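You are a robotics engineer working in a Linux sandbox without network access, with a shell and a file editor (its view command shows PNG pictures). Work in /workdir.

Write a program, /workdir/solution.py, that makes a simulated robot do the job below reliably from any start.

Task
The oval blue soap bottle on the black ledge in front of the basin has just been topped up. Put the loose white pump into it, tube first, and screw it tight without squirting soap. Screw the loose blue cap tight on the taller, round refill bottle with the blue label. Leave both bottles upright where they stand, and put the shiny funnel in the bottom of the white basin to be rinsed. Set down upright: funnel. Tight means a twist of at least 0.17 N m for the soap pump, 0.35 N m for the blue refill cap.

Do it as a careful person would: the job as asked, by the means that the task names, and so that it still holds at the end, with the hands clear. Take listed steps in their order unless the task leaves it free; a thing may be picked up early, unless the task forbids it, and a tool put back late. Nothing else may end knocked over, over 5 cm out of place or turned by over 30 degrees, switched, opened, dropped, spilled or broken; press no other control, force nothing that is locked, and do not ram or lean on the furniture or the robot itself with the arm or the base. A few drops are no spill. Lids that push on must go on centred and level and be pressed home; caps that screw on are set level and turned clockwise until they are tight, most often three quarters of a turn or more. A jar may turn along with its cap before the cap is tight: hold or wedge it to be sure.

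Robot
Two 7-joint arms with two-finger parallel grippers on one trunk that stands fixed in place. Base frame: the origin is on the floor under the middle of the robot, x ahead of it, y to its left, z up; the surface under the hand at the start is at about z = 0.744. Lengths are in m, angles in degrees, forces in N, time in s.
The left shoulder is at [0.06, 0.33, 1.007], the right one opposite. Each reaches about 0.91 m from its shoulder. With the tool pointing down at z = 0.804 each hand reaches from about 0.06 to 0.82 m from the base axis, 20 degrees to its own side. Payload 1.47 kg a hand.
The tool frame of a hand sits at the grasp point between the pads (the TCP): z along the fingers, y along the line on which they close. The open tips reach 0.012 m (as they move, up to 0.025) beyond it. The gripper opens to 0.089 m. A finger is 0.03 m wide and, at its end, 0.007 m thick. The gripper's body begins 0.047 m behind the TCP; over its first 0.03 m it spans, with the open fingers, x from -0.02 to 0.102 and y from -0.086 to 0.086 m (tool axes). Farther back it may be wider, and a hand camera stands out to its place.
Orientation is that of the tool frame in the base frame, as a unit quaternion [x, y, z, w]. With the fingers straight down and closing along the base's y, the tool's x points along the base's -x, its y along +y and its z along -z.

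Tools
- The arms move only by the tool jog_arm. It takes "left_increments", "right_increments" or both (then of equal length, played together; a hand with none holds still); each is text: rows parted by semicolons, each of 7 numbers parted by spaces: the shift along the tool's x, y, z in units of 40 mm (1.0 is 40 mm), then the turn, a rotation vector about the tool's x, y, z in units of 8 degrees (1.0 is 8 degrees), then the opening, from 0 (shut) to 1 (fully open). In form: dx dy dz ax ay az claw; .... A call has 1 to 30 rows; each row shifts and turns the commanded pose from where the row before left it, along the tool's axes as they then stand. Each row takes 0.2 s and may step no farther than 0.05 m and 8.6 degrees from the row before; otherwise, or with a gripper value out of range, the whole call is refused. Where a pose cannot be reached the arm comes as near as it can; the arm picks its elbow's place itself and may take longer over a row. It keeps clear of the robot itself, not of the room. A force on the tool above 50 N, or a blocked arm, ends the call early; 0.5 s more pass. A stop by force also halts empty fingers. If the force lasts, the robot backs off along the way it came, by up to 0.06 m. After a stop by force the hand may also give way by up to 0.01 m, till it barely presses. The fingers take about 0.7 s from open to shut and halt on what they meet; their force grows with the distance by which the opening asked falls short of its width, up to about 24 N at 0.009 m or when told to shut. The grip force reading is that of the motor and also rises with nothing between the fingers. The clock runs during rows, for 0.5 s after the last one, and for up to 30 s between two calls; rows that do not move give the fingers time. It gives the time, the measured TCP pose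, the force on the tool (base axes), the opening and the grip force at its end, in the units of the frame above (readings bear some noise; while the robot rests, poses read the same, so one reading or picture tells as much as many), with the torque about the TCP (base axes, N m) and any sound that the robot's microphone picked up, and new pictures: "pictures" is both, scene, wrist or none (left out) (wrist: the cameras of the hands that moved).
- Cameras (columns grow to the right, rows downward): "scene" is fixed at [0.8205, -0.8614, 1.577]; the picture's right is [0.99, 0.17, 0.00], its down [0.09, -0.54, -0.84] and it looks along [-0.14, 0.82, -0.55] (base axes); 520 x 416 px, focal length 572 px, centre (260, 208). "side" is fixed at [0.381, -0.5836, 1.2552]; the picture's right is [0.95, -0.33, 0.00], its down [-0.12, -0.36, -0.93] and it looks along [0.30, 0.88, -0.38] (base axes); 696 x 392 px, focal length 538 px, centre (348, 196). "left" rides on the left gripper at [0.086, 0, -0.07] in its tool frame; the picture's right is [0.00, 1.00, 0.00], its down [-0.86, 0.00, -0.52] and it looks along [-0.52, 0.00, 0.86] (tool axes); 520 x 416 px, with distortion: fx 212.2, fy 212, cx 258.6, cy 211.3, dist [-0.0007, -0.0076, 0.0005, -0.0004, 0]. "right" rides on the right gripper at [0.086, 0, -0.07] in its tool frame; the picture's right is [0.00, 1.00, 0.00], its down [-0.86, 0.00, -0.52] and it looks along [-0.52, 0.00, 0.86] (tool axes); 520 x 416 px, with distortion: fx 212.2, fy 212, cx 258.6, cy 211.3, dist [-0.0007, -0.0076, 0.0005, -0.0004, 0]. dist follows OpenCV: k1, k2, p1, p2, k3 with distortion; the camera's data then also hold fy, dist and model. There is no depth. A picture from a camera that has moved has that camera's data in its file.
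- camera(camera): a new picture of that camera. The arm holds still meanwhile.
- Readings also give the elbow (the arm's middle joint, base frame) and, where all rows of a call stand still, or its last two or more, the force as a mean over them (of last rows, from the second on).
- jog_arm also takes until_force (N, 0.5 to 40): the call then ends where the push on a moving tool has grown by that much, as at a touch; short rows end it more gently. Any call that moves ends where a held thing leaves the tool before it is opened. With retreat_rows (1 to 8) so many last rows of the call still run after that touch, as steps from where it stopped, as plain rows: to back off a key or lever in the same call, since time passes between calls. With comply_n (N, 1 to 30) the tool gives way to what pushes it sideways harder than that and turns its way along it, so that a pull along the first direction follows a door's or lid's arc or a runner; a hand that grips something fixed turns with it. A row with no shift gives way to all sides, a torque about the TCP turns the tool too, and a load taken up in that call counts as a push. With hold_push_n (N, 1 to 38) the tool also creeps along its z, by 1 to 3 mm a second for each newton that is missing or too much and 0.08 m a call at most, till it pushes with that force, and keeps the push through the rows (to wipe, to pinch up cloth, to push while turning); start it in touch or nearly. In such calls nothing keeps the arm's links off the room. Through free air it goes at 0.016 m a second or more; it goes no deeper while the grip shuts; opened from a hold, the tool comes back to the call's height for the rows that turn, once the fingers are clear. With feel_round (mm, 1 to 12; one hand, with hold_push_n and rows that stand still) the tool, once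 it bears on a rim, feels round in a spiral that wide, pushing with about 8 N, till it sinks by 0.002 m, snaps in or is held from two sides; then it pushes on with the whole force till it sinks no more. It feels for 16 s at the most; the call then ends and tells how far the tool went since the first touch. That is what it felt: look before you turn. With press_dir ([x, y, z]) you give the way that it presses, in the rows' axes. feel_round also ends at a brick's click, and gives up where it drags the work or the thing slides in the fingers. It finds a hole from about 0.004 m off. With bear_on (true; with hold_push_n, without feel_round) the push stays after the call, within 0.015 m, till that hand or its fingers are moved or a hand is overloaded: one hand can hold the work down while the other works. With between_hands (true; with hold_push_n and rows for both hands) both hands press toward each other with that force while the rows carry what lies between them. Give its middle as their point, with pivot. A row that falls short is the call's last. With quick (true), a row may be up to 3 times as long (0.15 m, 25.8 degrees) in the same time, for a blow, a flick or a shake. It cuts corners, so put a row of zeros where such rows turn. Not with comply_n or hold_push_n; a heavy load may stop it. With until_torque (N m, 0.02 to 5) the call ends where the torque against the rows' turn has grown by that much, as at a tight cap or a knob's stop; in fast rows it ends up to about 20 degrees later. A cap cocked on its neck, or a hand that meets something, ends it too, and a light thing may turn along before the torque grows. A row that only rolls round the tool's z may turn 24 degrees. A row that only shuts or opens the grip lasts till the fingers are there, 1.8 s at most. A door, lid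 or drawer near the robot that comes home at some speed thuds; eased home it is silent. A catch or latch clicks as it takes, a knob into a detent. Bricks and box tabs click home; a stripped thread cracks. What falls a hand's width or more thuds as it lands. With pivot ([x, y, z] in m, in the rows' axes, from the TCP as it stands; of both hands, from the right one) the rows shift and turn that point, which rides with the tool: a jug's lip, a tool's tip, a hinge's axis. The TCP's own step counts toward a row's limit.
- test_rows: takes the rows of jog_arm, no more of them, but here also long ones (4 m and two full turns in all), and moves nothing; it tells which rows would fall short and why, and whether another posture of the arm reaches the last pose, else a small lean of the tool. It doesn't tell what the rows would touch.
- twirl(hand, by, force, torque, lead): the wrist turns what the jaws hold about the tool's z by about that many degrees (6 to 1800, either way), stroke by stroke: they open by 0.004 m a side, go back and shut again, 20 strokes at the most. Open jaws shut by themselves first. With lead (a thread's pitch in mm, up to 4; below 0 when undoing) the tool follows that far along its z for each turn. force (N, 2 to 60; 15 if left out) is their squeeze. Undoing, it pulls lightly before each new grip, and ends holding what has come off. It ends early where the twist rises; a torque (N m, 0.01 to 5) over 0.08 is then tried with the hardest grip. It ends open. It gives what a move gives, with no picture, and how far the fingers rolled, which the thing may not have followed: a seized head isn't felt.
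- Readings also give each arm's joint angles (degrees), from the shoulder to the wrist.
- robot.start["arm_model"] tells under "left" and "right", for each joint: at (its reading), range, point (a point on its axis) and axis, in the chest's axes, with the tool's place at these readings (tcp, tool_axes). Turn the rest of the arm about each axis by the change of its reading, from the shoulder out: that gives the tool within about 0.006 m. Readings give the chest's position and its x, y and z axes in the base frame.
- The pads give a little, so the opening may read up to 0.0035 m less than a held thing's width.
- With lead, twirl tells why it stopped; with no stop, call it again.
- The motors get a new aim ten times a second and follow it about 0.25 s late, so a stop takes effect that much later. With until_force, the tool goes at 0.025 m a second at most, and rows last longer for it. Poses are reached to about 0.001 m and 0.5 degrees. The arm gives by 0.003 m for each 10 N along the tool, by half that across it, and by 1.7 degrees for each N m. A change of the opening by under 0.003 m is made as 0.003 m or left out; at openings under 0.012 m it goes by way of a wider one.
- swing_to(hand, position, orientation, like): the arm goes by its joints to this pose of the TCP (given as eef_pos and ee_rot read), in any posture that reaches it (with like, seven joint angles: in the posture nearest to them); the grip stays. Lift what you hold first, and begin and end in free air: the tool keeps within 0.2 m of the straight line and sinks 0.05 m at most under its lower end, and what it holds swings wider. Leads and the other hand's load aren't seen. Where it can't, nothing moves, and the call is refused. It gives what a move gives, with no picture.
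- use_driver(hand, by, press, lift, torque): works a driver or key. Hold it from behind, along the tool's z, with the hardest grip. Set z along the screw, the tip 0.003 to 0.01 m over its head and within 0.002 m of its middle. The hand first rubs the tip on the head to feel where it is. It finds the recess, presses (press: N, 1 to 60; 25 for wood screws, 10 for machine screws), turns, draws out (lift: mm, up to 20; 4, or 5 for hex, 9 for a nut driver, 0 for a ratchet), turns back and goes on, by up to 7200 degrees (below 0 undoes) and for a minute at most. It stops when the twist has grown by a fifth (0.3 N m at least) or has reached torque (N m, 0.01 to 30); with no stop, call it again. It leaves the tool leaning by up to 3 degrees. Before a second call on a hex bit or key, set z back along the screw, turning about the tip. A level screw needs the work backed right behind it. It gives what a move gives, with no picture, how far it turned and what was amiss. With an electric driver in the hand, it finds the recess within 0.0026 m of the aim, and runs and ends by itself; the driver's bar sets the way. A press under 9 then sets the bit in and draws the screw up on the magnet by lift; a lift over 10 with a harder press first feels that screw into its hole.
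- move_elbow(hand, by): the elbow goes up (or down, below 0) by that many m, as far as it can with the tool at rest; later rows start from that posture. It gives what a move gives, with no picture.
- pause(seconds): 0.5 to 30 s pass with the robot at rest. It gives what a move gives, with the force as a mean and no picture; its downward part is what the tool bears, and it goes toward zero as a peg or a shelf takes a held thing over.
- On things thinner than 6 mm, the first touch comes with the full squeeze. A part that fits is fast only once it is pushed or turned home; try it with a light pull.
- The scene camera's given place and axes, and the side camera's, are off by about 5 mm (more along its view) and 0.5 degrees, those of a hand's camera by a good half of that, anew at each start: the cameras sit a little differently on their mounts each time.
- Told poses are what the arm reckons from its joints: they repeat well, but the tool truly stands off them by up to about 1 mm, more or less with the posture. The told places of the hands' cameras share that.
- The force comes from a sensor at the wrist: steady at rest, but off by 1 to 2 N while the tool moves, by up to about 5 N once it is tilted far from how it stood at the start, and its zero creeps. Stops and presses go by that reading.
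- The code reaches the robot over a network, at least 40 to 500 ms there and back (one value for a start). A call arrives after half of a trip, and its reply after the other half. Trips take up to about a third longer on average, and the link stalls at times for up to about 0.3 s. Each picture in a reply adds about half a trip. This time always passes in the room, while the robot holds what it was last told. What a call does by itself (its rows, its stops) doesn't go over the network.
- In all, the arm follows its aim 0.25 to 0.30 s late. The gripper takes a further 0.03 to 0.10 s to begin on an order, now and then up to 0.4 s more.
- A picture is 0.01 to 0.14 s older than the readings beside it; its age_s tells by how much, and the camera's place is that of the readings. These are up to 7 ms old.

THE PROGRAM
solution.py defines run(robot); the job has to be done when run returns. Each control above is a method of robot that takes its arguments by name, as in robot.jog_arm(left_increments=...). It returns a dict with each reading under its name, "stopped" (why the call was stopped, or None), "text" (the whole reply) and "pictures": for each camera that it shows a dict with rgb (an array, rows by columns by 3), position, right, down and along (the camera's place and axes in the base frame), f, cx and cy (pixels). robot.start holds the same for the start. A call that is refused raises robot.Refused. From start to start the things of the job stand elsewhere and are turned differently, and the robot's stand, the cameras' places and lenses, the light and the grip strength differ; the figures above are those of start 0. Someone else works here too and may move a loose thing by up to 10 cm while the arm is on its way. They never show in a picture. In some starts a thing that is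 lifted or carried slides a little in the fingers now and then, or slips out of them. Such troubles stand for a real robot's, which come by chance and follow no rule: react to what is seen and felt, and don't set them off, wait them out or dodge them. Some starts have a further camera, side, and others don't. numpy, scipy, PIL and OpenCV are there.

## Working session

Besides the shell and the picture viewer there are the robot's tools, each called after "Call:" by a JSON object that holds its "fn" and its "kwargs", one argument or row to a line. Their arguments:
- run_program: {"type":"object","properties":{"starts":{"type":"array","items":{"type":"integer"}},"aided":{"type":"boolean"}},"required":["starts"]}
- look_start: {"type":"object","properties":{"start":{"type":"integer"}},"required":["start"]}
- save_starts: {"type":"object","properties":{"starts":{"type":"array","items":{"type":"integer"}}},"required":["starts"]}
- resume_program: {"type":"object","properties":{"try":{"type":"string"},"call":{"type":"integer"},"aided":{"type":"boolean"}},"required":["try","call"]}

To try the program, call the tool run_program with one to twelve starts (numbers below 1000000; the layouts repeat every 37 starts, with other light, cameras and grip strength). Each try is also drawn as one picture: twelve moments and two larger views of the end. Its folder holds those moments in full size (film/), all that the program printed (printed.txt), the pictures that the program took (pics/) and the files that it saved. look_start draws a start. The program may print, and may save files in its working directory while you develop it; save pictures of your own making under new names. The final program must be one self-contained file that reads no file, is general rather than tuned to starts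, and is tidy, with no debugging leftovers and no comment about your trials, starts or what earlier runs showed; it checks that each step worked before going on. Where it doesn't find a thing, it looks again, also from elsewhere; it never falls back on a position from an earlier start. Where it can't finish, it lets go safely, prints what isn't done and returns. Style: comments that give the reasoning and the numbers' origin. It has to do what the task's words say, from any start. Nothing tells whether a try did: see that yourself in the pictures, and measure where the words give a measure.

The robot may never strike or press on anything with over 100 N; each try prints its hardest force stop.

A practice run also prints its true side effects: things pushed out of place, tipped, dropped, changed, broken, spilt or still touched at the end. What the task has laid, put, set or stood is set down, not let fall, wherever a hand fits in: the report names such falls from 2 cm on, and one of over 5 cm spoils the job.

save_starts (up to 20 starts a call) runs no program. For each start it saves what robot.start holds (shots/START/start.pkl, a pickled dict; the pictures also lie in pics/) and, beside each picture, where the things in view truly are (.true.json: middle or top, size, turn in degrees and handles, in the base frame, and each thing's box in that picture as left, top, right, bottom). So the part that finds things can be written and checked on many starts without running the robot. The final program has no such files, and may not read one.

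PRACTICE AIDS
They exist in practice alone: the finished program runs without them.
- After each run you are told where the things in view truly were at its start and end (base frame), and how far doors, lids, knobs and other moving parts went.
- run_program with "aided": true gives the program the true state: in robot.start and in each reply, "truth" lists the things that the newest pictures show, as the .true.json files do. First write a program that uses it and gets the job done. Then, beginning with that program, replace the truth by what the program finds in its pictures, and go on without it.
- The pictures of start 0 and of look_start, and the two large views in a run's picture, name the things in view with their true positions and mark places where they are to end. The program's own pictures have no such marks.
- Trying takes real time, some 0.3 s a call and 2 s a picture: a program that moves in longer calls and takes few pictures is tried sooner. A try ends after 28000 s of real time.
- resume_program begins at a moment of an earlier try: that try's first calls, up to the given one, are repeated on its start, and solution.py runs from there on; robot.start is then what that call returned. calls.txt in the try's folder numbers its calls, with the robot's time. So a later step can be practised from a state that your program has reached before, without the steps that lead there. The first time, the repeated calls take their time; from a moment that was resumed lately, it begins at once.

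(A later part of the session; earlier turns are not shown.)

Call:
{"fn": "run_program", "kwargs": {
  "starts": [20,21,22,23,24,25,26,27,28,29,30,31],
  "aided": false
}}

```text
start 20: the program ran to its end; ended at 490 s after 230 calls; force stops 0; side effects: none; picture: runs/056_start20/film.png
truly, at the start (base frame, m): blue soap bottle middle [0.516, 0.257, 0.805], turned -96.0 degrees; soap refill bottle middle [0.534, 0.013, 0.83], turned -85.0 degrees; funnel middle [0.522, 0.481, 0.783], turned -48.0 degrees; basin top [0.766, 0.27, 0.78], turned -90.0 degrees; soap pump head middle [0.504, 0.139, 0.755], slid to -0.0 (shut 0.0, open 0.011); spare pump head middle [0.521, -0.351, 0.895], slid to -0.0 (shut 0.0, open 0.011); soap pump middle [0.538, 0.215, 0.758], turned -19.0 degrees; blue refill cap middle [0.5, 0.34, 0.753], turned -90.0 degrees; spare pump middle [0.53, -0.35, 0.813], turned -82.0 degrees
truly, at the end (base frame, m): blue soap bottle middle [0.517, 0.255, 0.805], turned -93.0 degrees; soap refill bottle middle [0.534, 0.012, 0.83], turned -84.0 degrees; funnel middle [0.745, 0.326, 0.819], turned -76.0 degrees; basin top [0.766, 0.27, 0.78], turned -90.0 degrees; spare pump head middle [0.521, -0.351, 0.895], slid to -0.0 (shut 0.0, open 0.011); soap pump head middle [0.512, 0.262, 0.895], slid to -0.0 (shut 0.0, open 0.011); spare pump middle [0.53, -0.35, 0.813], turned -82.0 degrees; soap pump middle [0.517, 0.255, 0.813], turned -146.0 degrees; clear spare bottle middle [0.53, -0.35, 0.805], turned -82.0 degrees; blue refill cap middle [0.534, 0.012, 0.91], turned -82.0 degrees
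truly, parts that move: soap pump head slides from 0 (shut) to 11 (open) mm: -0 at the start, -0 to -0 on the way, -0 at the end; spare pump head slides from 0 (shut) to 11 (open) mm: -0 at the start, -0 to -0 on the way, -0 at the end; tap knob turns from 0 (shut) to 90 (open) degrees: 0 at the start, 0 to 0 on the way, 0 at the end
The pump is tight: 0.26 N m after 539 degrees.
The cap is tight: 0.49 N m after 450 degrees.

start 21: the program ran to its end; ended at 472 s after 236 calls; force stops 0; side effects: none; picture: runs/056_start21/film.png
truly, at the start (base frame, m): blue soap bottle middle [0.516, 0.207, 0.805], turned -96.0 degrees; soap refill bottle middle [0.526, 0.038, 0.83], turned -91.0 degrees; funnel middle [0.546, 0.411, 0.783], turned -148.0 degrees; basin top [0.766, 0.22, 0.78], turned -90.0 degrees; soap pump head middle [0.504, 0.09, 0.755], slid to -0.0 (shut 0.0, open 0.011); soap pump middle [0.538, 0.165, 0.758], turned -19.0 degrees; blue refill cap middle [0.5, 0.29, 0.753], turned -90.0 degrees; spare pump head middle [0.522, -0.401, 0.895], slid to -0.0 (shut 0.0, open 0.011); spare pump middle [0.53, -0.4, 0.813], turned -82.0 degrees
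truly, at the end (base frame, m): blue soap bottle middle [0.519, 0.207, 0.805], turned -96.0 degrees; soap refill bottle middle [0.525, 0.038, 0.83], turned -91.0 degrees; funnel middle [0.739, 0.283, 0.82], turned 108.0 degrees; basin top [0.766, 0.22, 0.78], turned -90.0 degrees; spare pump head middle [0.522, -0.401, 0.895], slid to -0.0 (shut 0.0, open 0.011); soap pump head middle [0.517, 0.215, 0.895], slid to -0.0 (shut 0.0, open 0.011); spare pump middle [0.53, -0.4, 0.813], turned -82.0 degrees; soap pump middle [0.519, 0.207, 0.813], turned -169.0 degrees; blue refill cap middle [0.525, 0.038, 0.91], turned -126.0 degrees; clear spare bottle middle [0.53, -0.4, 0.805], turned -82.0 degrees
truly, parts that move: soap pump head slides from 0 (shut) to 11 (open) mm: -0 at the start, -0 to -0 on the way, -0 at the end; spare pump head slides from 0 (shut) to 11 (open) mm: -0 at the start, -0 to -0 on the way, -0 at the end; tap knob turns from 0 (shut) to 90 (open) degrees: 0 at the start, 0 to 0 on the way, 0 at the end
The pump is tight: 0.25 N m after 533 degrees.
The cap is tight: 0.49 N m after 452 degrees.

start 22: the program ran to its end; ended at 573 s after 266 calls; force stops 0; side effects: none; picture: runs/056_start22/film.png
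truly, at the start (base frame, m): blue soap bottle middle [0.516, 0.207, 0.805], turned -96.0 degrees; soap refill bottle middle [0.517, 0.03, 0.83], turned 88.0 degrees; funnel middle [0.558, 0.375, 0.783], turned 85.0 degrees; basin top [0.766, 0.22, 0.78], turned -90.0 degrees; blue refill cap middle [0.5, 0.29, 0.753], turned -90.0 degrees; soap pump head middle [0.504, 0.09, 0.755], slid to -0.0 (shut 0.0, open 0.011); spare pump head middle [0.522, -0.401, 0.895], slid to -0.0 (shut 0.0, open 0.011); soap pump middle [0.538, 0.165, 0.758], turned -19.0 degrees; spare pump middle [0.53, -0.4, 0.813], turned -82.0 degrees; clear spare bottle middle [0.53, -0.4, 0.805], turned -82.0 degrees
truly, at the end (base frame, m): blue soap bottle middle [0.52, 0.209, 0.805], turned -96.0 degrees; soap refill bottle middle [0.517, 0.03, 0.83], turned 89.0 degrees; funnel middle [0.75, 0.282, 0.82], turned 33.0 degrees; basin top [0.766, 0.22, 0.78], turned -90.0 degrees; spare pump head middle [0.522, -0.401, 0.895], slid to -0.0 (shut 0.0, open 0.011); soap pump head middle [0.519, 0.217, 0.895], slid to -0.0 (shut 0.0, open 0.011); spare pump middle [0.53, -0.4, 0.813], turned -82.0 degrees; soap pump middle [0.52, 0.209, 0.813], turned -174.0 degrees; blue refill cap middle [0.517, 0.03, 0.91], turned 164.0 degrees; clear spare bottle middle [0.53, -0.4, 0.805], turned -82.0 degrees
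truly, parts that move: soap pump head slides from 0 (shut) to 11 (open) mm: -0 at the start, -0 to -0 on the way, -0 at the end; spare pump head slides from 0 (shut) to 11 (open) mm: -0 at the start, -0 to -0 on the way, -0 at the end; tap knob turns from 0 (shut) to 90 (open) degrees: 0 at the start, 0 to 0 on the way, 0 at the end
The pump is tight: 0.28 N m after 535 degrees.
The cap is tight: 0.51 N m after 463 degrees.

start 23: the program ran to its end; ended at 390 s after 215 calls; force stops 0; side effects: none; picture: runs/056_start23/film.png
truly, at the start (base frame, m): blue soap bottle middle [0.616, 0.207, 0.805], turned -96.0 degrees; soap refill bottle middle [0.643, 0.042, 0.83], turned 83.0 degrees; funnel middle [0.675, 0.44, 0.783], turned 162.0 degrees; basin top [0.866, 0.22, 0.78], turned -90.0 degrees; blue refill cap middle [0.6, 0.29, 0.753], turned -90.0 degrees
truly, at the end (base frame, m): blue soap bottle middle [0.619, 0.208, 0.805], turned -96.0 degrees; soap refill bottle middle [0.643, 0.043, 0.83], turned 82.0 degrees; funnel middle [0.841, 0.167, 0.819], turned 89.0 degrees; basin top [0.866, 0.22, 0.78], turned -90.0 degrees; soap pump head middle [0.616, 0.216, 0.895], slid to -0.0 (shut 0.0, open 0.011)
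truly, parts that move: spare pump head slides from 0 (shut) to 11 (open) mm: -0 at the start, -0 to -0 on the way, -0 at the end; tap knob turns from 0 (shut) to 90 (open) degrees: 0 at the start, 0 to 0 on the way, 0 at the end; soap pump head slides from 0 (shut) to 11 (open) mm: -0 at the start, -0 to -0 on the way, -0 at the end
The pump is tight: 0.24 N m after 533 degrees.
The cap is tight: 0.48 N m after 459 degrees.

start 24: the program ran to its end; ended at 463 s after 232 calls; force stops 0; side effects: none; picture: runs/056_start24/film.png
truly, at the start (base frame, m): blue soap bottle middle [0.516, 0.207, 0.805], turned -96.0 degrees; soap refill bottle middle [0.548, 0.029, 0.83], turned -174.0 degrees; funnel middle [0.503, 0.429, 0.783], turned -86.0 degrees; basin top [0.766, 0.22, 0.78], turned -90.0 degrees; soap pump head middle [0.504, 0.089, 0.755], slid to -0.0 (shut 0.0, open 0.011); soap pump middle [0.538, 0.165, 0.758], turned -19.0 degrees; spare pump head middle [0.521, -0.401, 0.895], slid to -0.0 (shut 0.0, open 0.011); blue refill cap middle [0.5, 0.29, 0.753], turned -90.0 degrees; spare pump middle [0.53, -0.4, 0.813], turned -82.0 degrees
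truly, at the end (base frame, m): blue soap bottle middle [0.518, 0.206, 0.805], turned -96.0 degrees; soap refill bottle middle [0.549, 0.029, 0.83], turned -174.0 degrees; funnel middle [0.738, 0.283, 0.82], turned 152.0 degrees; basin top [0.766, 0.22, 0.78], turned -90.0 degrees; spare pump head middle [0.521, -0.401, 0.895], slid to -0.0 (shut 0.0, open 0.011); soap pump head middle [0.515, 0.214, 0.895], slid to -0.0 (shut 0.0, open 0.011); spare pump middle [0.53, -0.4, 0.813], turned -82.0 degrees; soap pump middle [0.518, 0.206, 0.813], turned -161.0 degrees; clear spare bottle middle [0.53, -0.4, 0.805], turned -82.0 degrees; blue refill cap middle [0.549, 0.029, 0.91], turned 171.0 degrees
truly, parts that move: soap pump head slides from 0 (shut) to 11 (open) mm: -0 at the start, -0 to -0 on the way, -0 at the end; spare pump head slides from 0 (shut) to 11 (open) mm: -0 at the start, -0 to -0 on the way, -0 at the end; tap knob turns from 0 (shut) to 90 (open) degrees: 0 at the start, 0 to 0 on the way, 0 at the end
The pump is tight: 0.24 N m after 532 degrees.
The cap is tight: 0.52 N m after 456 degrees.

start 25: the program ran to its end; ended at 364 s after 209 calls; force stops 0; side effects: none; picture: runs/056_start25/film.png
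truly, at the start (base frame, m): blue soap bottle middle [0.566, 0.207, 0.805], turned -96.0 degrees; soap refill bottle middle [0.56, -0.016, 0.83], turned 19.0 degrees; funnel middle [0.603, 0.449, 0.783], turned 151.0 degrees; basin top [0.816, 0.22, 0.78], turned -90.0 degrees; blue refill cap middle [0.55, 0.29, 0.753], turned -90.0 degrees; soap pump head middle [0.554, 0.089, 0.755], slid to -0.0 (shut 0.0, open 0.011); spare pump head middle [0.571, -0.401, 0.895], slid to -0.0 (shut 0.0, open 0.011); soap pump middle [0.588, 0.165, 0.758], turned -19.0 degrees
truly, at the end (base frame, m): blue soap bottle middle [0.567, 0.206, 0.805], turned -97.0 degrees; soap refill bottle middle [0.558, -0.016, 0.83], turned 18.0 degrees; funnel middle [0.786, 0.281, 0.82], turned 150.0 degrees; basin top [0.816, 0.22, 0.78], turned -90.0 degrees; spare pump head middle [0.571, -0.401, 0.895], slid to -0.0 (shut 0.0, open 0.011); soap pump head middle [0.566, 0.215, 0.895], slid to -0.0 (shut 0.0, open 0.011); spare pump middle [0.58, -0.4, 0.813], turned -82.0 degrees; blue refill cap middle [0.558, -0.016, 0.91], turned -113.0 degrees; soap pump middle [0.567, 0.206, 0.813], turned -174.0 degrees
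truly, parts that move: soap pump head slides from 0 (shut) to 11 (open) mm: -0 at the start, -0 to -0 on the way, -0 at the end; spare pump head slides from 0 (shut) to 11 (open) mm: -0 at the start, -0 to -0 on the way, -0 at the end; tap knob turns from 0 (shut) to 90 (open) degrees: 0 at the start, 0 to 0 on the way, 0 at the end
The pump is tight: 0.28 N m after 534 degrees.
The cap is tight: 0.54 N m after 459 degrees.

start 26: the program ran to its end; ended at 397 s after 202 calls; force stops 0; side effects: none; picture: runs/056_start26/film.png
truly, at the start (base frame, m): blue soap bottle middle [0.516, 0.257, 0.805], turned -96.0 degrees; soap refill bottle middle [0.539, 0.076, 0.83], turned 149.0 degrees; funnel middle [0.521, 0.451, 0.783], turned -141.0 degrees; basin top [0.766, 0.27, 0.78], turned -90.0 degrees; soap pump head middle [0.504, 0.139, 0.755], slid to -0.0 (shut 0.0, open 0.011); soap pump middle [0.538, 0.215, 0.758], turned -19.0 degrees; blue refill cap middle [0.5, 0.34, 0.753], turned -90.0 degrees; spare pump head middle [0.521, -0.351, 0.895], slid to -0.0 (shut 0.0, open 0.011); spare pump middle [0.53, -0.35, 0.813], turned -82.0 degrees
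truly, at the end (base frame, m): blue soap bottle middle [0.519, 0.257, 0.805], turned -95.0 degrees; soap refill bottle middle [0.539, 0.076, 0.83], turned 149.0 degrees; funnel middle [0.739, 0.326, 0.819], turned 168.0 degrees; basin top [0.766, 0.27, 0.78], turned -90.0 degrees; spare pump head middle [0.521, -0.351, 0.895], slid to -0.0 (shut 0.0, open 0.011); spare pump middle [0.53, -0.35, 0.813], turned -82.0 degrees; soap pump head middle [0.518, 0.265, 0.895], slid to -0.0 (shut 0.0, open 0.011); soap pump middle [0.519, 0.257, 0.813], turned -175.0 degrees; blue refill cap middle [0.539, 0.076, 0.91], turned 166.0 degrees; clear spare bottle middle [0.53, -0.35, 0.805], turned -82.0 degrees
truly, parts that move: soap pump head slides from 0 (shut) to 11 (open) mm: -0 at the start, -0 to -0 on the way, -0 at the end; spare pump head slides from 0 (shut) to 11 (open) mm: -0 at the start, -0 to -0 on the way, -0 at the end; tap knob turns from 0 (shut) to 90 (open) degrees: 0 at the start, 0 to 0 on the way, 0 at the end
The pump is tight: 0.24 N m after 538 degrees.
The cap is tight: 0.49 N m after 450 degrees.

start 27: the program ran to its end; ended at 403 s after 207 calls; force stops 0; side effects: none; picture: runs/056_start27/film.png
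truly, at the start (base frame, m): blue soap bottle middle [0.516, 0.257, 0.805], turned -96.0 degrees; soap refill bottle middle [0.516, 0.015, 0.83], turned 35.0 degrees; funnel middle [0.492, 0.495, 0.783], turned 84.0 degrees; basin top [0.766, 0.27, 0.78], turned -90.0 degrees; blue refill cap middle [0.5, 0.34, 0.753], turned -90.0 degrees; soap pump head middle [0.504, 0.14, 0.755], slid to -0.0 (shut 0.0, open 0.011); soap pump middle [0.538, 0.215, 0.758], turned -19.0 degrees; spare pump head middle [0.522, -0.351, 0.895], slid to -0.0 (shut 0.0, open 0.011); spare pump middle [0.53, -0.35, 0.813], turned -82.0 degrees
truly, at the end (base frame, m): blue soap bottle middle [0.519, 0.256, 0.805], turned -96.0 degrees; soap refill bottle middle [0.516, 0.015, 0.83], turned 35.0 degrees; funnel middle [0.746, 0.21, 0.82], turned -9.0 degrees; basin top [0.766, 0.27, 0.78], turned -90.0 degrees; spare pump head middle [0.522, -0.351, 0.895], slid to -0.0 (shut 0.0, open 0.011); soap pump head middle [0.514, 0.263, 0.895], slid to -0.0 (shut 0.0, open 0.011); spare pump middle [0.53, -0.35, 0.813], turned -82.0 degrees; soap pump middle [0.519, 0.256, 0.813], turned -149.0 degrees; clear spare bottle middle [0.53, -0.35, 0.805], turned -82.0 degrees; blue refill cap middle [0.516, 0.015, 0.91], turned -174.0 degrees
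truly, parts that move: soap pump head slides from 0 (shut) to 11 (open) mm: -0 at the start, -0 to -0 on the way, -0 at the end; spare pump head slides from 0 (shut) to 11 (open) mm: -0 at the start, -0 to -0 on the way, -0 at the end; tap knob turns from 0 (shut) to 90 (open) degrees: 0 at the start, 0 to 0 on the way, 0 at the end
The pump is tight: 0.25 N m after 532 degrees.
The cap is tight: 0.52 N m after 448 degrees.

start 28: the program ran to its end; ended at 431 s after 210 calls; force stops 0; side effects: none; picture: runs/056_start28/film.png
truly, at the start (base frame, m): blue soap bottle middle [0.516, 0.207, 0.805], turned -96.0 degrees; soap refill bottle middle [0.503, -0.034, 0.83], turned -23.0 degrees; funnel middle [0.57, 0.44, 0.783], turned -153.0 degrees; basin top [0.766, 0.22, 0.78], turned -90.0 degrees; blue refill cap middle [0.5, 0.29, 0.753], turned -90.0 degrees; soap pump head middle [0.504, 0.09, 0.755], slid to -0.0 (shut 0.0, open 0.011); soap pump middle [0.538, 0.165, 0.758], turned -19.0 degrees; spare pump head middle [0.522, -0.401, 0.895], slid to -0.0 (shut 0.0, open 0.011)
truly, at the end (base frame, m): blue soap bottle middle [0.516, 0.208, 0.805], turned -96.0 degrees; soap refill bottle middle [0.503, -0.034, 0.83], turned -23.0 degrees; funnel middle [0.739, 0.274, 0.819], turned -122.0 degrees; basin top [0.766, 0.22, 0.78], turned -90.0 degrees; spare pump head middle [0.522, -0.401, 0.895], slid to -0.0 (shut 0.0, open 0.011); soap pump head middle [0.512, 0.215, 0.895], slid to -0.0 (shut 0.0, open 0.011); spare pump middle [0.53, -0.4, 0.813], turned -82.0 degrees; blue refill cap middle [0.503, -0.034, 0.91], turned 143.0 degrees; soap pump middle [0.516, 0.208, 0.813], turned -157.0 degrees; clear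 spare bottle middle [0.53, -0.4, 0.805], turned -82.0 degrees
truly, parts that move: soap pump head slides from 0 (shut) to 11 (open) mm: -0 at the start, -0 to -0 on the way, -0 at the end; spare pump head slides from 0 (shut) to 11 (open) mm: -0 at the start, -0 to -0 on the way, -0 at the end; tap knob turns from 0 (shut) to 90 (open) degrees: 0 at the start, 0 to 0 on the way, 0 at the end
The pump is tight: 0.24 N m after 533 degrees.
The cap is tight: 0.52 N m after 444 degrees.

start 29: the program ran to its end; ended at 386 s after 207 calls; force stops 0; side effects: none; picture: runs/056_start29/film.png
truly, at the start (base frame, m): blue soap bottle middle [0.516, 0.207, 0.805], turned -96.0 degrees; soap refill bottle middle [0.534, -0.01, 0.83], turned -168.0 degrees; funnel middle [0.567, 0.401, 0.783], turned -46.0 degrees; basin top [0.766, 0.22, 0.78], turned -90.0 degrees; soap pump head middle [0.504, 0.089, 0.755], slid to -0.0 (shut 0.0, open 0.011); soap pump middle [0.538, 0.165, 0.758], turned -19.0 degrees; blue refill cap middle [0.5, 0.29, 0.753], turned -90.0 degrees; spare pump head middle [0.521, -0.401, 0.895], slid to -0.0 (shut 0.0, open 0.011); spare pump middle [0.53, -0.4, 0.813], turned -82.0 degrees
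truly, at the end (base frame, m): blue soap bottle middle [0.516, 0.205, 0.805], turned -97.0 degrees; soap refill bottle middle [0.534, -0.009, 0.83], turned -166.0 degrees; funnel middle [0.746, 0.156, 0.82], turned -51.0 degrees; basin top [0.766, 0.22, 0.78], turned -90.0 degrees; spare pump head middle [0.521, -0.401, 0.895], slid to -0.0 (shut 0.0, open 0.011); soap pump head middle [0.512, 0.212, 0.895], slid to -0.0 (shut 0.0, open 0.011); spare pump middle [0.53, -0.4, 0.813], turned -82.0 degrees; soap pump middle [0.516, 0.205, 0.813], turned -150.0 degrees; blue refill cap middle [0.534, -0.009, 0.91], turned 175.0 degrees; clear spare bottle middle [0.53, -0.4, 0.805], turned -82.0 degrees
truly, parts that move: soap pump head slides from 0 (shut) to 11 (open) mm: -0 at the start, -0 to -0 on the way, -0 at the end; spare pump head slides from 0 (shut) to 11 (open) mm: -0 at the start, -0 to -0 on the way, -0 at the end; tap knob turns from 0 (shut) to 90 (open) degrees: 0 at the start, 0 to 0 on the way, 0 at the end
The pump is tight: 0.25 N m after 533 degrees.
The cap is tight: 0.48 N m after 446 degrees.

start 30: the program ran to its end; ended at 465 s after 215 calls; force stops 0; side effects: none; picture: runs/056_start30/film.png
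truly, at the start (base frame, m): blue soap bottle middle [0.516, 0.257, 0.805], turned -96.0 degrees; soap refill bottle middle [0.547, 0.098, 0.83], turned -179.0 degrees; funnel middle [0.58, 0.506, 0.783], turned -55.0 degrees; basin top [0.766, 0.27, 0.78], turned -90.0 degrees; soap pump head middle [0.504, 0.14, 0.755], slid to -0.0 (shut 0.0, open 0.011); soap pump middle [0.538, 0.215, 0.758], turned -19.0 degrees; spare pump middle [0.53, -0.35, 0.813], turned -82.0 degrees; clear spare bottle middle [0.53, -0.35, 0.805], turned -82.0 degrees; tap knob middle [0.869, 0.266, 1.034], turned to 0.0 degrees (shut 0.0, open 90.0); blue refill cap middle [0.5, 0.34, 0.753], turned -90.0 degrees
truly, at the end (base frame, m): blue soap bottle middle [0.519, 0.257, 0.805], turned -96.0 degrees; soap refill bottle middle [0.546, 0.098, 0.83], turned -180.0 degrees; funnel middle [0.743, 0.325, 0.819], turned -55.0 degrees; basin top [0.766, 0.27, 0.78], turned -90.0 degrees; spare pump head middle [0.522, -0.351, 0.895], slid to -0.0 (shut 0.0, open 0.011); soap pump head middle [0.516, 0.266, 0.895], slid to -0.0 (shut 0.0, open 0.011); spare pump middle [0.53, -0.35, 0.813], turned -82.0 degrees; blue refill cap middle [0.546, 0.098, 0.91], turned -157.0 degrees; soap pump middle [0.519, 0.257, 0.813], turned -162.0 degrees; clear spare bottle middle [0.53, -0.35, 0.805], turned -82.0 degrees
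truly, parts that move: soap pump head slides from 0 (shut) to 11 (open) mm: -0 at the start, -0 to -0 on the way, -0 at the end; tap knob turns from 0 (shut) to 90 (open) degrees: 0 at the start, 0 to 0 on the way, 0 at the end; spare pump head slides from 0 (shut) to 11 (open) mm: -0 at the start, -0 to -0 on the way, -0 at the end
The pump is tight: 0.25 N m after 533 degrees.
The cap is tight: 0.51 N m after 450 degrees.

start 31: the program ran to its end; ended at 381 s after 208 calls; force stops 0; side effects: none; picture: runs/056_start31/film.png
truly, at the start (base frame, m): blue soap bottle middle [0.566, 0.207, 0.805], turned -96.0 degrees; soap refill bottle middle [0.552, -0.036, 0.83], turned -176.0 degrees; funnel middle [0.604, 0.433, 0.783], turned 106.0 degrees; basin top [0.816, 0.22, 0.78], turned -90.0 degrees; soap pump head middle [0.554, 0.089, 0.755], slid to -0.0 (shut 0.0, open 0.011); soap pump middle [0.588, 0.165, 0.758], turned -19.0 degrees; blue refill cap middle [0.55, 0.29, 0.753], turned -90.0 degrees
truly, at the end (base frame, m): blue soap bottle middle [0.566, 0.207, 0.805], turned -96.0 degrees; soap refill bottle middle [0.553, -0.035, 0.83], turned -176.0 degrees; funnel middle [0.797, 0.164, 0.819], turned 46.0 degrees; basin top [0.816, 0.22, 0.78], turned -90.0 degrees; spare pump head middle [0.571, -0.401, 0.895], slid to -0.0 (shut 0.0, open 0.011); soap pump head middle [0.562, 0.214, 0.895], slid to -0.0 (shut 0.0, open 0.011); spare pump middle [0.58, -0.4, 0.813], turned -82.0 degrees; blue refill cap middle [0.553, -0.035, 0.91], turned 157.0 degrees; soap pump middle [0.566, 0.207, 0.813], turned -156.0 degrees
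truly, parts that move: soap pump head slides from 0 (shut) to 11 (open) mm: -0 at the start, -0 to -0 on the way, -0 at the end; spare pump head slides from 0 (shut) to 11 (open) mm: -0 at the start, -0 to -0 on the way, -0 at the end; tap knob turns from 0 (shut) to 90 (open) degrees: 0 at the start, 0 to 0 on the way, 0 at the end
The pump is tight: 0.24 N m after 532 degrees.
The cap is tight: 0.52 N m after 460 degrees.
```

```bash
cd /workdir && md5sum solution.py && ls runs | tail -15 && ls runs/056_start22 runs/056_start22/film
```

```text
ff4136a36a65890d1d021692c2c08d2a  solution.py
055_start201
055_start222
055_start223
056_start20
056_start21
056_start22
056_start23
056_start24
056_start25
056_start26
056_start27
056_start28
056_start29
056_start30
056_start31
runs/056_start22:
calls.txt
film
film.png
pics
printed.txt
solution.py

runs/056_start22/film:
00_0s.png
01_23s.png
02_48s.png
03_75s.png
04_104s.png
05_134s.png
06_187s.png
07_235s.png
08_295s.png
09_377s.png
10_469s.png
11_573s.png
```

View /workdir/runs/056_start22/film.png

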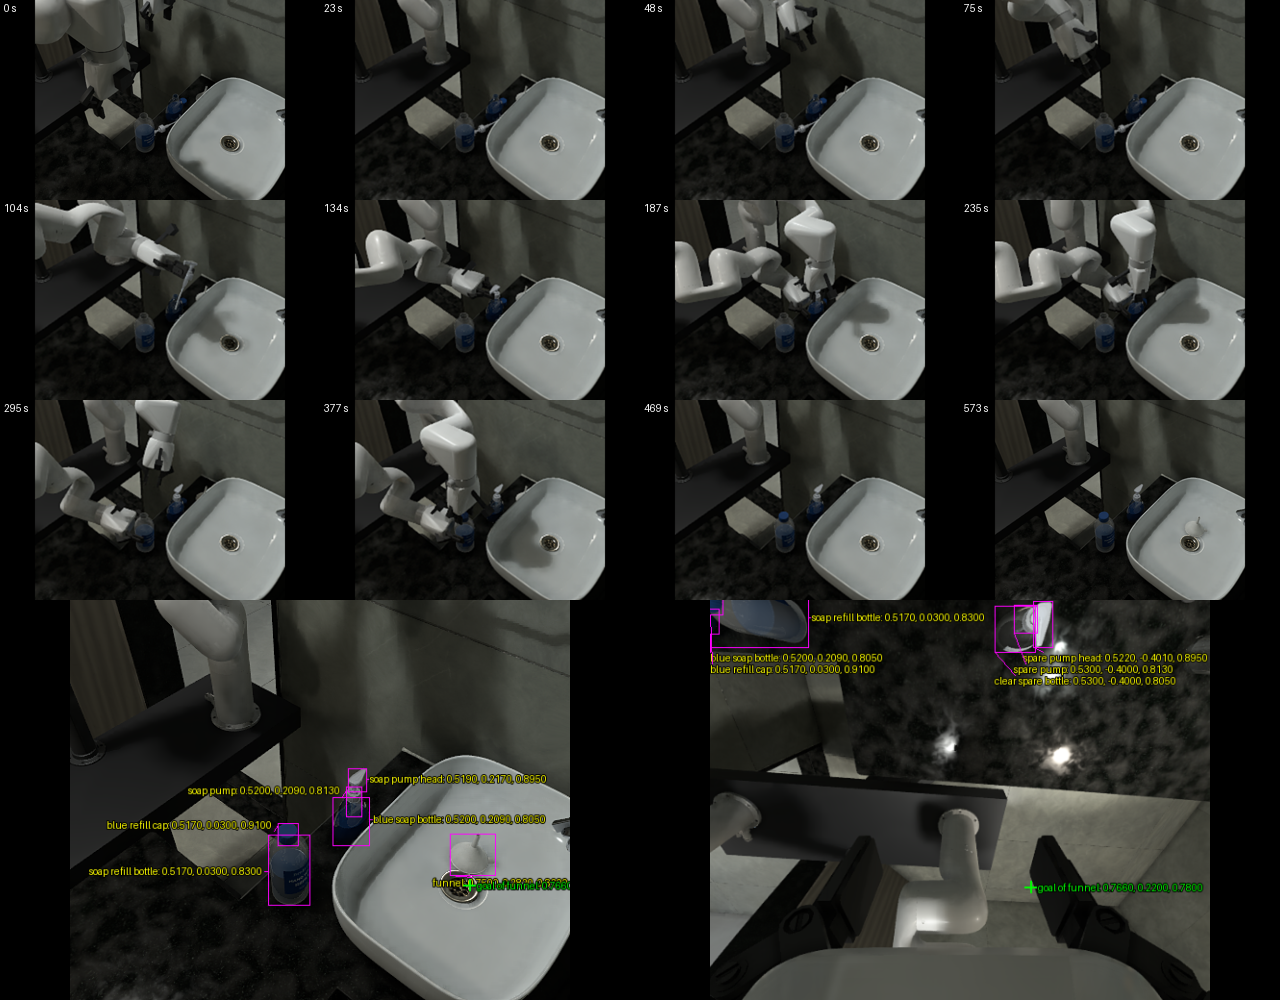

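View /workdir/runs/056_start23/film.png

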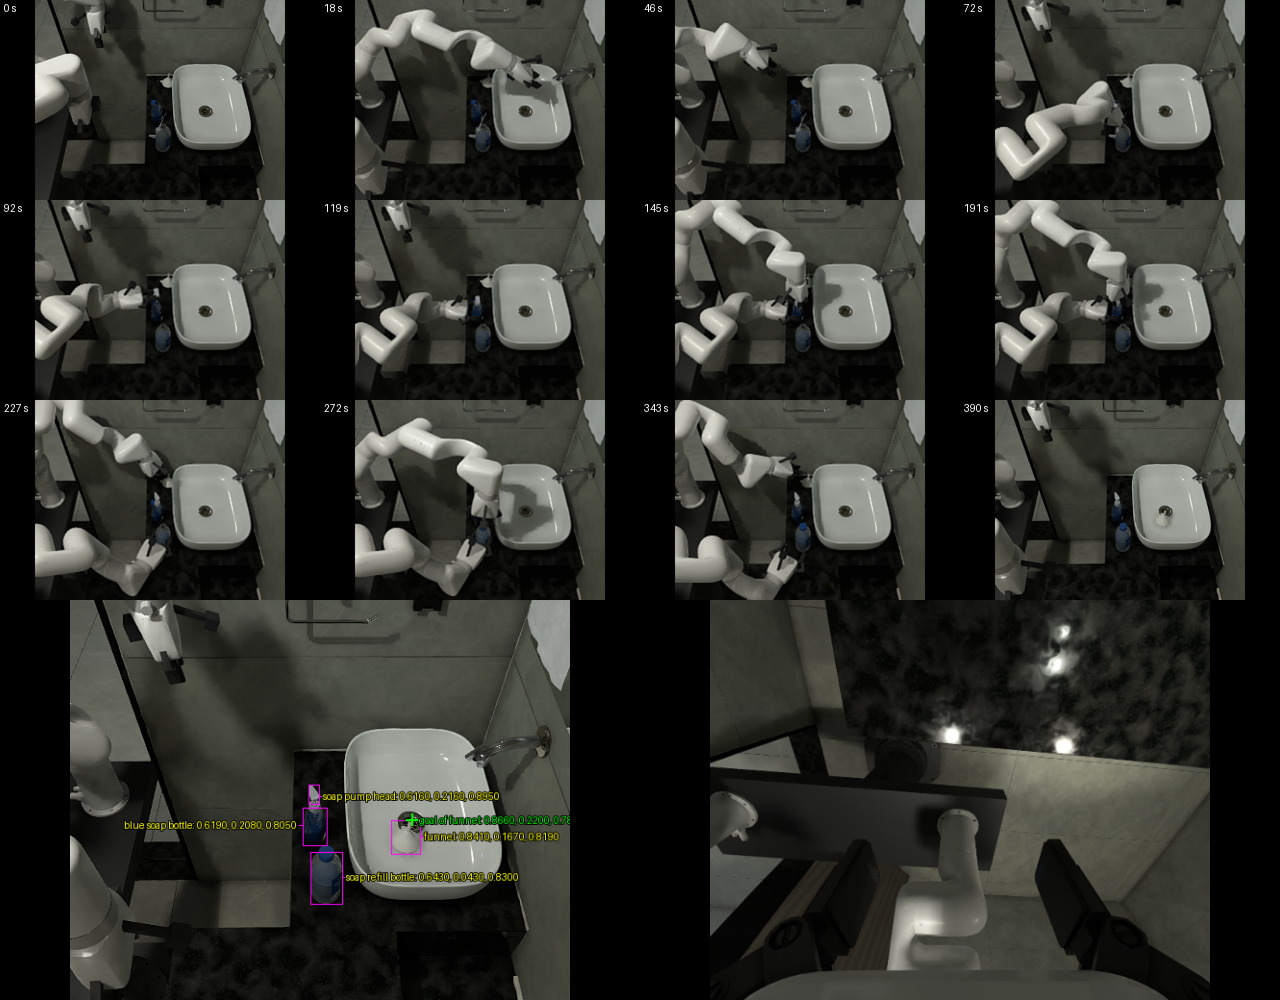

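Call:
{"fn": "run_program", "kwargs": {
  "starts": [32,33,34,35,36],
  "aided": false
}}

```text
start 32: the program ran to its end; ended at 396 s after 210 calls; force stops 0; side effects: none; picture: runs/057_start32/film.png
truly, at the start (base frame, m): blue soap bottle middle [0.516, 0.207, 0.805], turned -96.0 degrees; soap refill bottle middle [0.54, 0.011, 0.83], turned 147.0 degrees; funnel middle [0.568, 0.446, 0.783], turned -8.0 degrees; basin top [0.766, 0.22, 0.78], turned -90.0 degrees; blue refill cap middle [0.5, 0.29, 0.753], turned -90.0 degrees; soap pump head middle [0.504, 0.089, 0.755], slid to -0.0 (shut 0.0, open 0.011); soap pump middle [0.538, 0.165, 0.758], turned -19.0 degrees; spare pump head middle [0.521, -0.401, 0.895], slid to -0.0 (shut 0.0, open 0.011); spare pump middle [0.53, -0.4, 0.813], turned -82.0 degrees
truly, at the end (base frame, m): blue soap bottle middle [0.518, 0.208, 0.805], turned -95.0 degrees; soap refill bottle middle [0.54, 0.011, 0.83], turned 147.0 degrees; funnel middle [0.747, 0.28, 0.819], turned -8.0 degrees; basin top [0.766, 0.22, 0.78], turned -90.0 degrees; spare pump head middle [0.521, -0.401, 0.895], slid to -0.0 (shut 0.0, open 0.011); soap pump head middle [0.515, 0.216, 0.895], slid to -0.0 (shut 0.0, open 0.011); spare pump middle [0.53, -0.4, 0.813], turned -82.0 degrees; soap pump middle [0.518, 0.208, 0.813], turned -159.0 degrees; clear spare bottle middle [0.53, -0.4, 0.805], turned -82.0 degrees; blue refill cap middle [0.54, 0.011, 0.91], turned -125.0 degrees
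truly, parts that move: soap pump head slides from 0 (shut) to 11 (open) mm: -0 at the start, -0 to -0 on the way, -0 at the end; spare pump head slides from 0 (shut) to 11 (open) mm: -0 at the start, -0 to -0 on the way, -0 at the end; tap knob turns from 0 (shut) to 90 (open) degrees: 0 at the start, 0 to 0 on the way, 0 at the end
The pump is tight: 0.24 N m after 532 degrees.
The cap is tight: 0.48 N m after 446 degrees.

start 33: the program ran to its end; ended at 413 s after 233 calls; force stops 0; side effects: none; picture: runs/057_start33/film.png
truly, at the start (base frame, m): blue soap bottle middle [0.516, 0.257, 0.805], turned -96.0 degrees; soap refill bottle middle [0.534, 0.016, 0.83], turned -158.0 degrees; funnel middle [0.513, 0.453, 0.783], turned 13.0 degrees; basin top [0.766, 0.27, 0.78], turned -90.0 degrees; soap pump head middle [0.504, 0.139, 0.755], slid to -0.0 (shut 0.0, open 0.011); soap pump middle [0.538, 0.215, 0.758], turned -19.0 degrees; spare pump head middle [0.521, -0.351, 0.895], slid to -0.0 (shut 0.0, open 0.011); blue refill cap middle [0.5, 0.34, 0.753], turned -90.0 degrees; spare pump middle [0.53, -0.35, 0.813], turned -82.0 degrees
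truly, at the end (base frame, m): blue soap bottle middle [0.52, 0.256, 0.805], turned -90.0 degrees; soap refill bottle middle [0.534, 0.015, 0.83], turned -159.0 degrees; funnel middle [0.748, 0.327, 0.819], turned -15.0 degrees; basin top [0.766, 0.27, 0.78], turned -90.0 degrees; spare pump head middle [0.521, -0.351, 0.895], slid to -0.0 (shut 0.0, open 0.011); soap pump head middle [0.514, 0.263, 0.895], slid to -0.0 (shut 0.0, open 0.011); spare pump middle [0.53, -0.35, 0.813], turned -82.0 degrees; soap pump middle [0.52, 0.256, 0.813], turned -142.0 degrees; clear spare bottle middle [0.53, -0.35, 0.805], turned -82.0 degrees; blue refill cap middle [0.534, 0.015, 0.91], turned -113.0 degrees
truly, parts that move: soap pump head slides from 0 (shut) to 11 (open) mm: -0 at the start, -0 to -0 on the way, -0 at the end; spare pump head slides from 0 (shut) to 11 (open) mm: -0 at the start, -0 to -0 on the way, -0 at the end; tap knob turns from 0 (shut) to 90 (open) degrees: 0 at the start, 0 to 0 on the way, 0 at the end; junior shampoo bottle flip lid turns from 0 (shut) to 150 (open) degrees: -0 at the start, -0 to -0 on the way, -0 at the end; shower gel bottle flip lid turns from 0 (shut) to 150 (open) degrees: -0 at the start, -0 to -0 on the way, -0 at the end
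The pump is tight: 0.25 N m after 529 degrees.
The cap is tight: 0.52 N m after 451 degrees.

start 34: the program ran to its end; ended at 433 s after 236 calls; force stops 0; side effects: none; picture: runs/057_start34/film.png
truly, at the start (base frame, m): blue soap bottle middle [0.516, 0.257, 0.805], turned -96.0 degrees; soap refill bottle middle [0.519, 0.027, 0.83], turned 142.0 degrees; funnel middle [0.547, 0.48, 0.783], turned -25.0 degrees; basin top [0.766, 0.27, 0.78], turned -90.0 degrees; soap pump head middle [0.504, 0.139, 0.755], slid to -0.0 (shut 0.0, open 0.011); soap pump middle [0.538, 0.215, 0.758], turned -19.0 degrees; spare pump head middle [0.521, -0.351, 0.895], slid to -0.0 (shut 0.0, open 0.011); spare pump middle [0.53, -0.35, 0.813], turned -82.0 degrees; blue refill cap middle [0.5, 0.34, 0.753], turned -90.0 degrees; clear spare bottle middle [0.53, -0.35, 0.805], turned -82.0 degrees
truly, at the end (base frame, m): blue soap bottle middle [0.519, 0.257, 0.805], turned -95.0 degrees; soap refill bottle middle [0.518, 0.027, 0.83], turned 142.0 degrees; funnel middle [0.749, 0.327, 0.819], turned -142.0 degrees; basin top [0.766, 0.27, 0.78], turned -90.0 degrees; spare pump head middle [0.521, -0.351, 0.895], slid to -0.0 (shut 0.0, open 0.011); soap pump head middle [0.516, 0.265, 0.895], slid to -0.0 (shut 0.0, open 0.011); spare pump middle [0.53, -0.35, 0.813], turned -82.0 degrees; soap pump middle [0.519, 0.257, 0.813], turned -161.0 degrees; clear spare bottle middle [0.53, -0.35, 0.805], turned -82.0 degrees; blue refill cap middle [0.518, 0.027, 0.91], turned -142.0 degrees
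truly, parts that move: soap pump head slides from 0 (shut) to 11 (open) mm: -0 at the start, -0 to -0 on the way, -0 at the end; spare pump head slides from 0 (shut) to 11 (open) mm: -0 at the start, -0 to -0 on the way, -0 at the end; tap knob turns from 0 (shut) to 90 (open) degrees: 0 at the start, 0 to 0 on the way, 0 at the end
The pump is tight: 0.24 N m after 533 degrees.
The cap is tight: 0.49 N m after 449 degrees.

start 35: the program ran to its end; ended at 460 s after 258 calls; force stops 0; side effects: none; picture: runs/057_start35/film.png
truly, at the start (base frame, m): blue soap bottle middle [0.516, 0.207, 0.805], turned -96.0 degrees; soap refill bottle middle [0.549, 0.02, 0.83], turned 66.0 degrees; funnel middle [0.563, 0.399, 0.783], turned 98.0 degrees; basin top [0.766, 0.22, 0.78], turned -90.0 degrees; soap pump head middle [0.504, 0.09, 0.755], slid to -0.0 (shut 0.0, open 0.011); spare pump head middle [0.522, -0.401, 0.895], slid to -0.0 (shut 0.0, open 0.011); blue refill cap middle [0.5, 0.29, 0.753], turned -90.0 degrees
truly, at the end (base frame, m): blue soap bottle middle [0.524, 0.206, 0.805], turned -98.0 degrees; soap refill bottle middle [0.549, 0.018, 0.83], turned 66.0 degrees; funnel middle [0.745, 0.287, 0.82], turned 68.0 degrees; basin top [0.766, 0.22, 0.78], turned -90.0 degrees; spare pump head middle [0.522, -0.401, 0.895], slid to -0.0 (shut 0.0, open 0.011); soap pump head middle [0.52, 0.214, 0.895], slid to -0.0 (shut 0.0, open 0.011); spare pump middle [0.53, -0.4, 0.813], turned -82.0 degrees; soap pump middle [0.524, 0.206, 0.813], turned -157.0 degrees; clear spare bottle middle [0.53, -0.4, 0.805], turned -82.0 degrees
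truly, parts that move: soap pump head slides from 0 (shut) to 11 (open) mm: -0 at the start, -0 to -0 on the way, -0 at the end; spare pump head slides from 0 (shut) to 11 (open) mm: -0 at the start, -0 to -0 on the way, -0 at the end; tap knob turns from 0 (shut) to 90 (open) degrees: 0 at the start, 0 to 0 on the way, 0 at the end
The pump is tight: 0.24 N m after 534 degrees.
The cap is tight: 0.50 N m after 468 degrees.

start 36: the program ran to its end; ended at 408 s after 207 calls; force stops 0; side effects: none; picture: runs/057_start36/film.png
truly, at the start (base frame, m): blue soap bottle middle [0.616, 0.207, 0.805], turned -96.0 degrees; soap refill bottle middle [0.645, 0.04, 0.83], turned 99.0 degrees; funnel middle [0.634, 0.434, 0.783], turned -78.0 degrees; basin top [0.866, 0.22, 0.78], turned -90.0 degrees; soap pump head middle [0.604, 0.089, 0.755], slid to -0.0 (shut 0.0, open 0.011)
truly, at the end (base frame, m): blue soap bottle middle [0.618, 0.205, 0.805], turned -96.0 degrees; soap refill bottle middle [0.645, 0.04, 0.83], turned 100.0 degrees; funnel middle [0.844, 0.162, 0.82], turned 164.0 degrees; basin top [0.866, 0.22, 0.78], turned -90.0 degrees; soap pump head middle [0.616, 0.214, 0.895], slid to -0.0 (shut 0.0, open 0.011); spare pump middle [0.63, -0.4, 0.813], turned -82.0 degrees
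truly, parts that move: soap pump head slides from 0 (shut) to 11 (open) mm: -0 at the start, -0 to -0 on the way, -0 at the end; spare pump head slides from 0 (shut) to 11 (open) mm: -0 at the start, -0 to -0 on the way, -0 at the end; tap knob turns from 0 (shut) to 90 (open) degrees: 0 at the start, 0 to 0 on the way, 0 at the end
The pump is tight: 0.27 N m after 534 degrees.
The cap is tight: 0.48 N m after 460 degrees.
```

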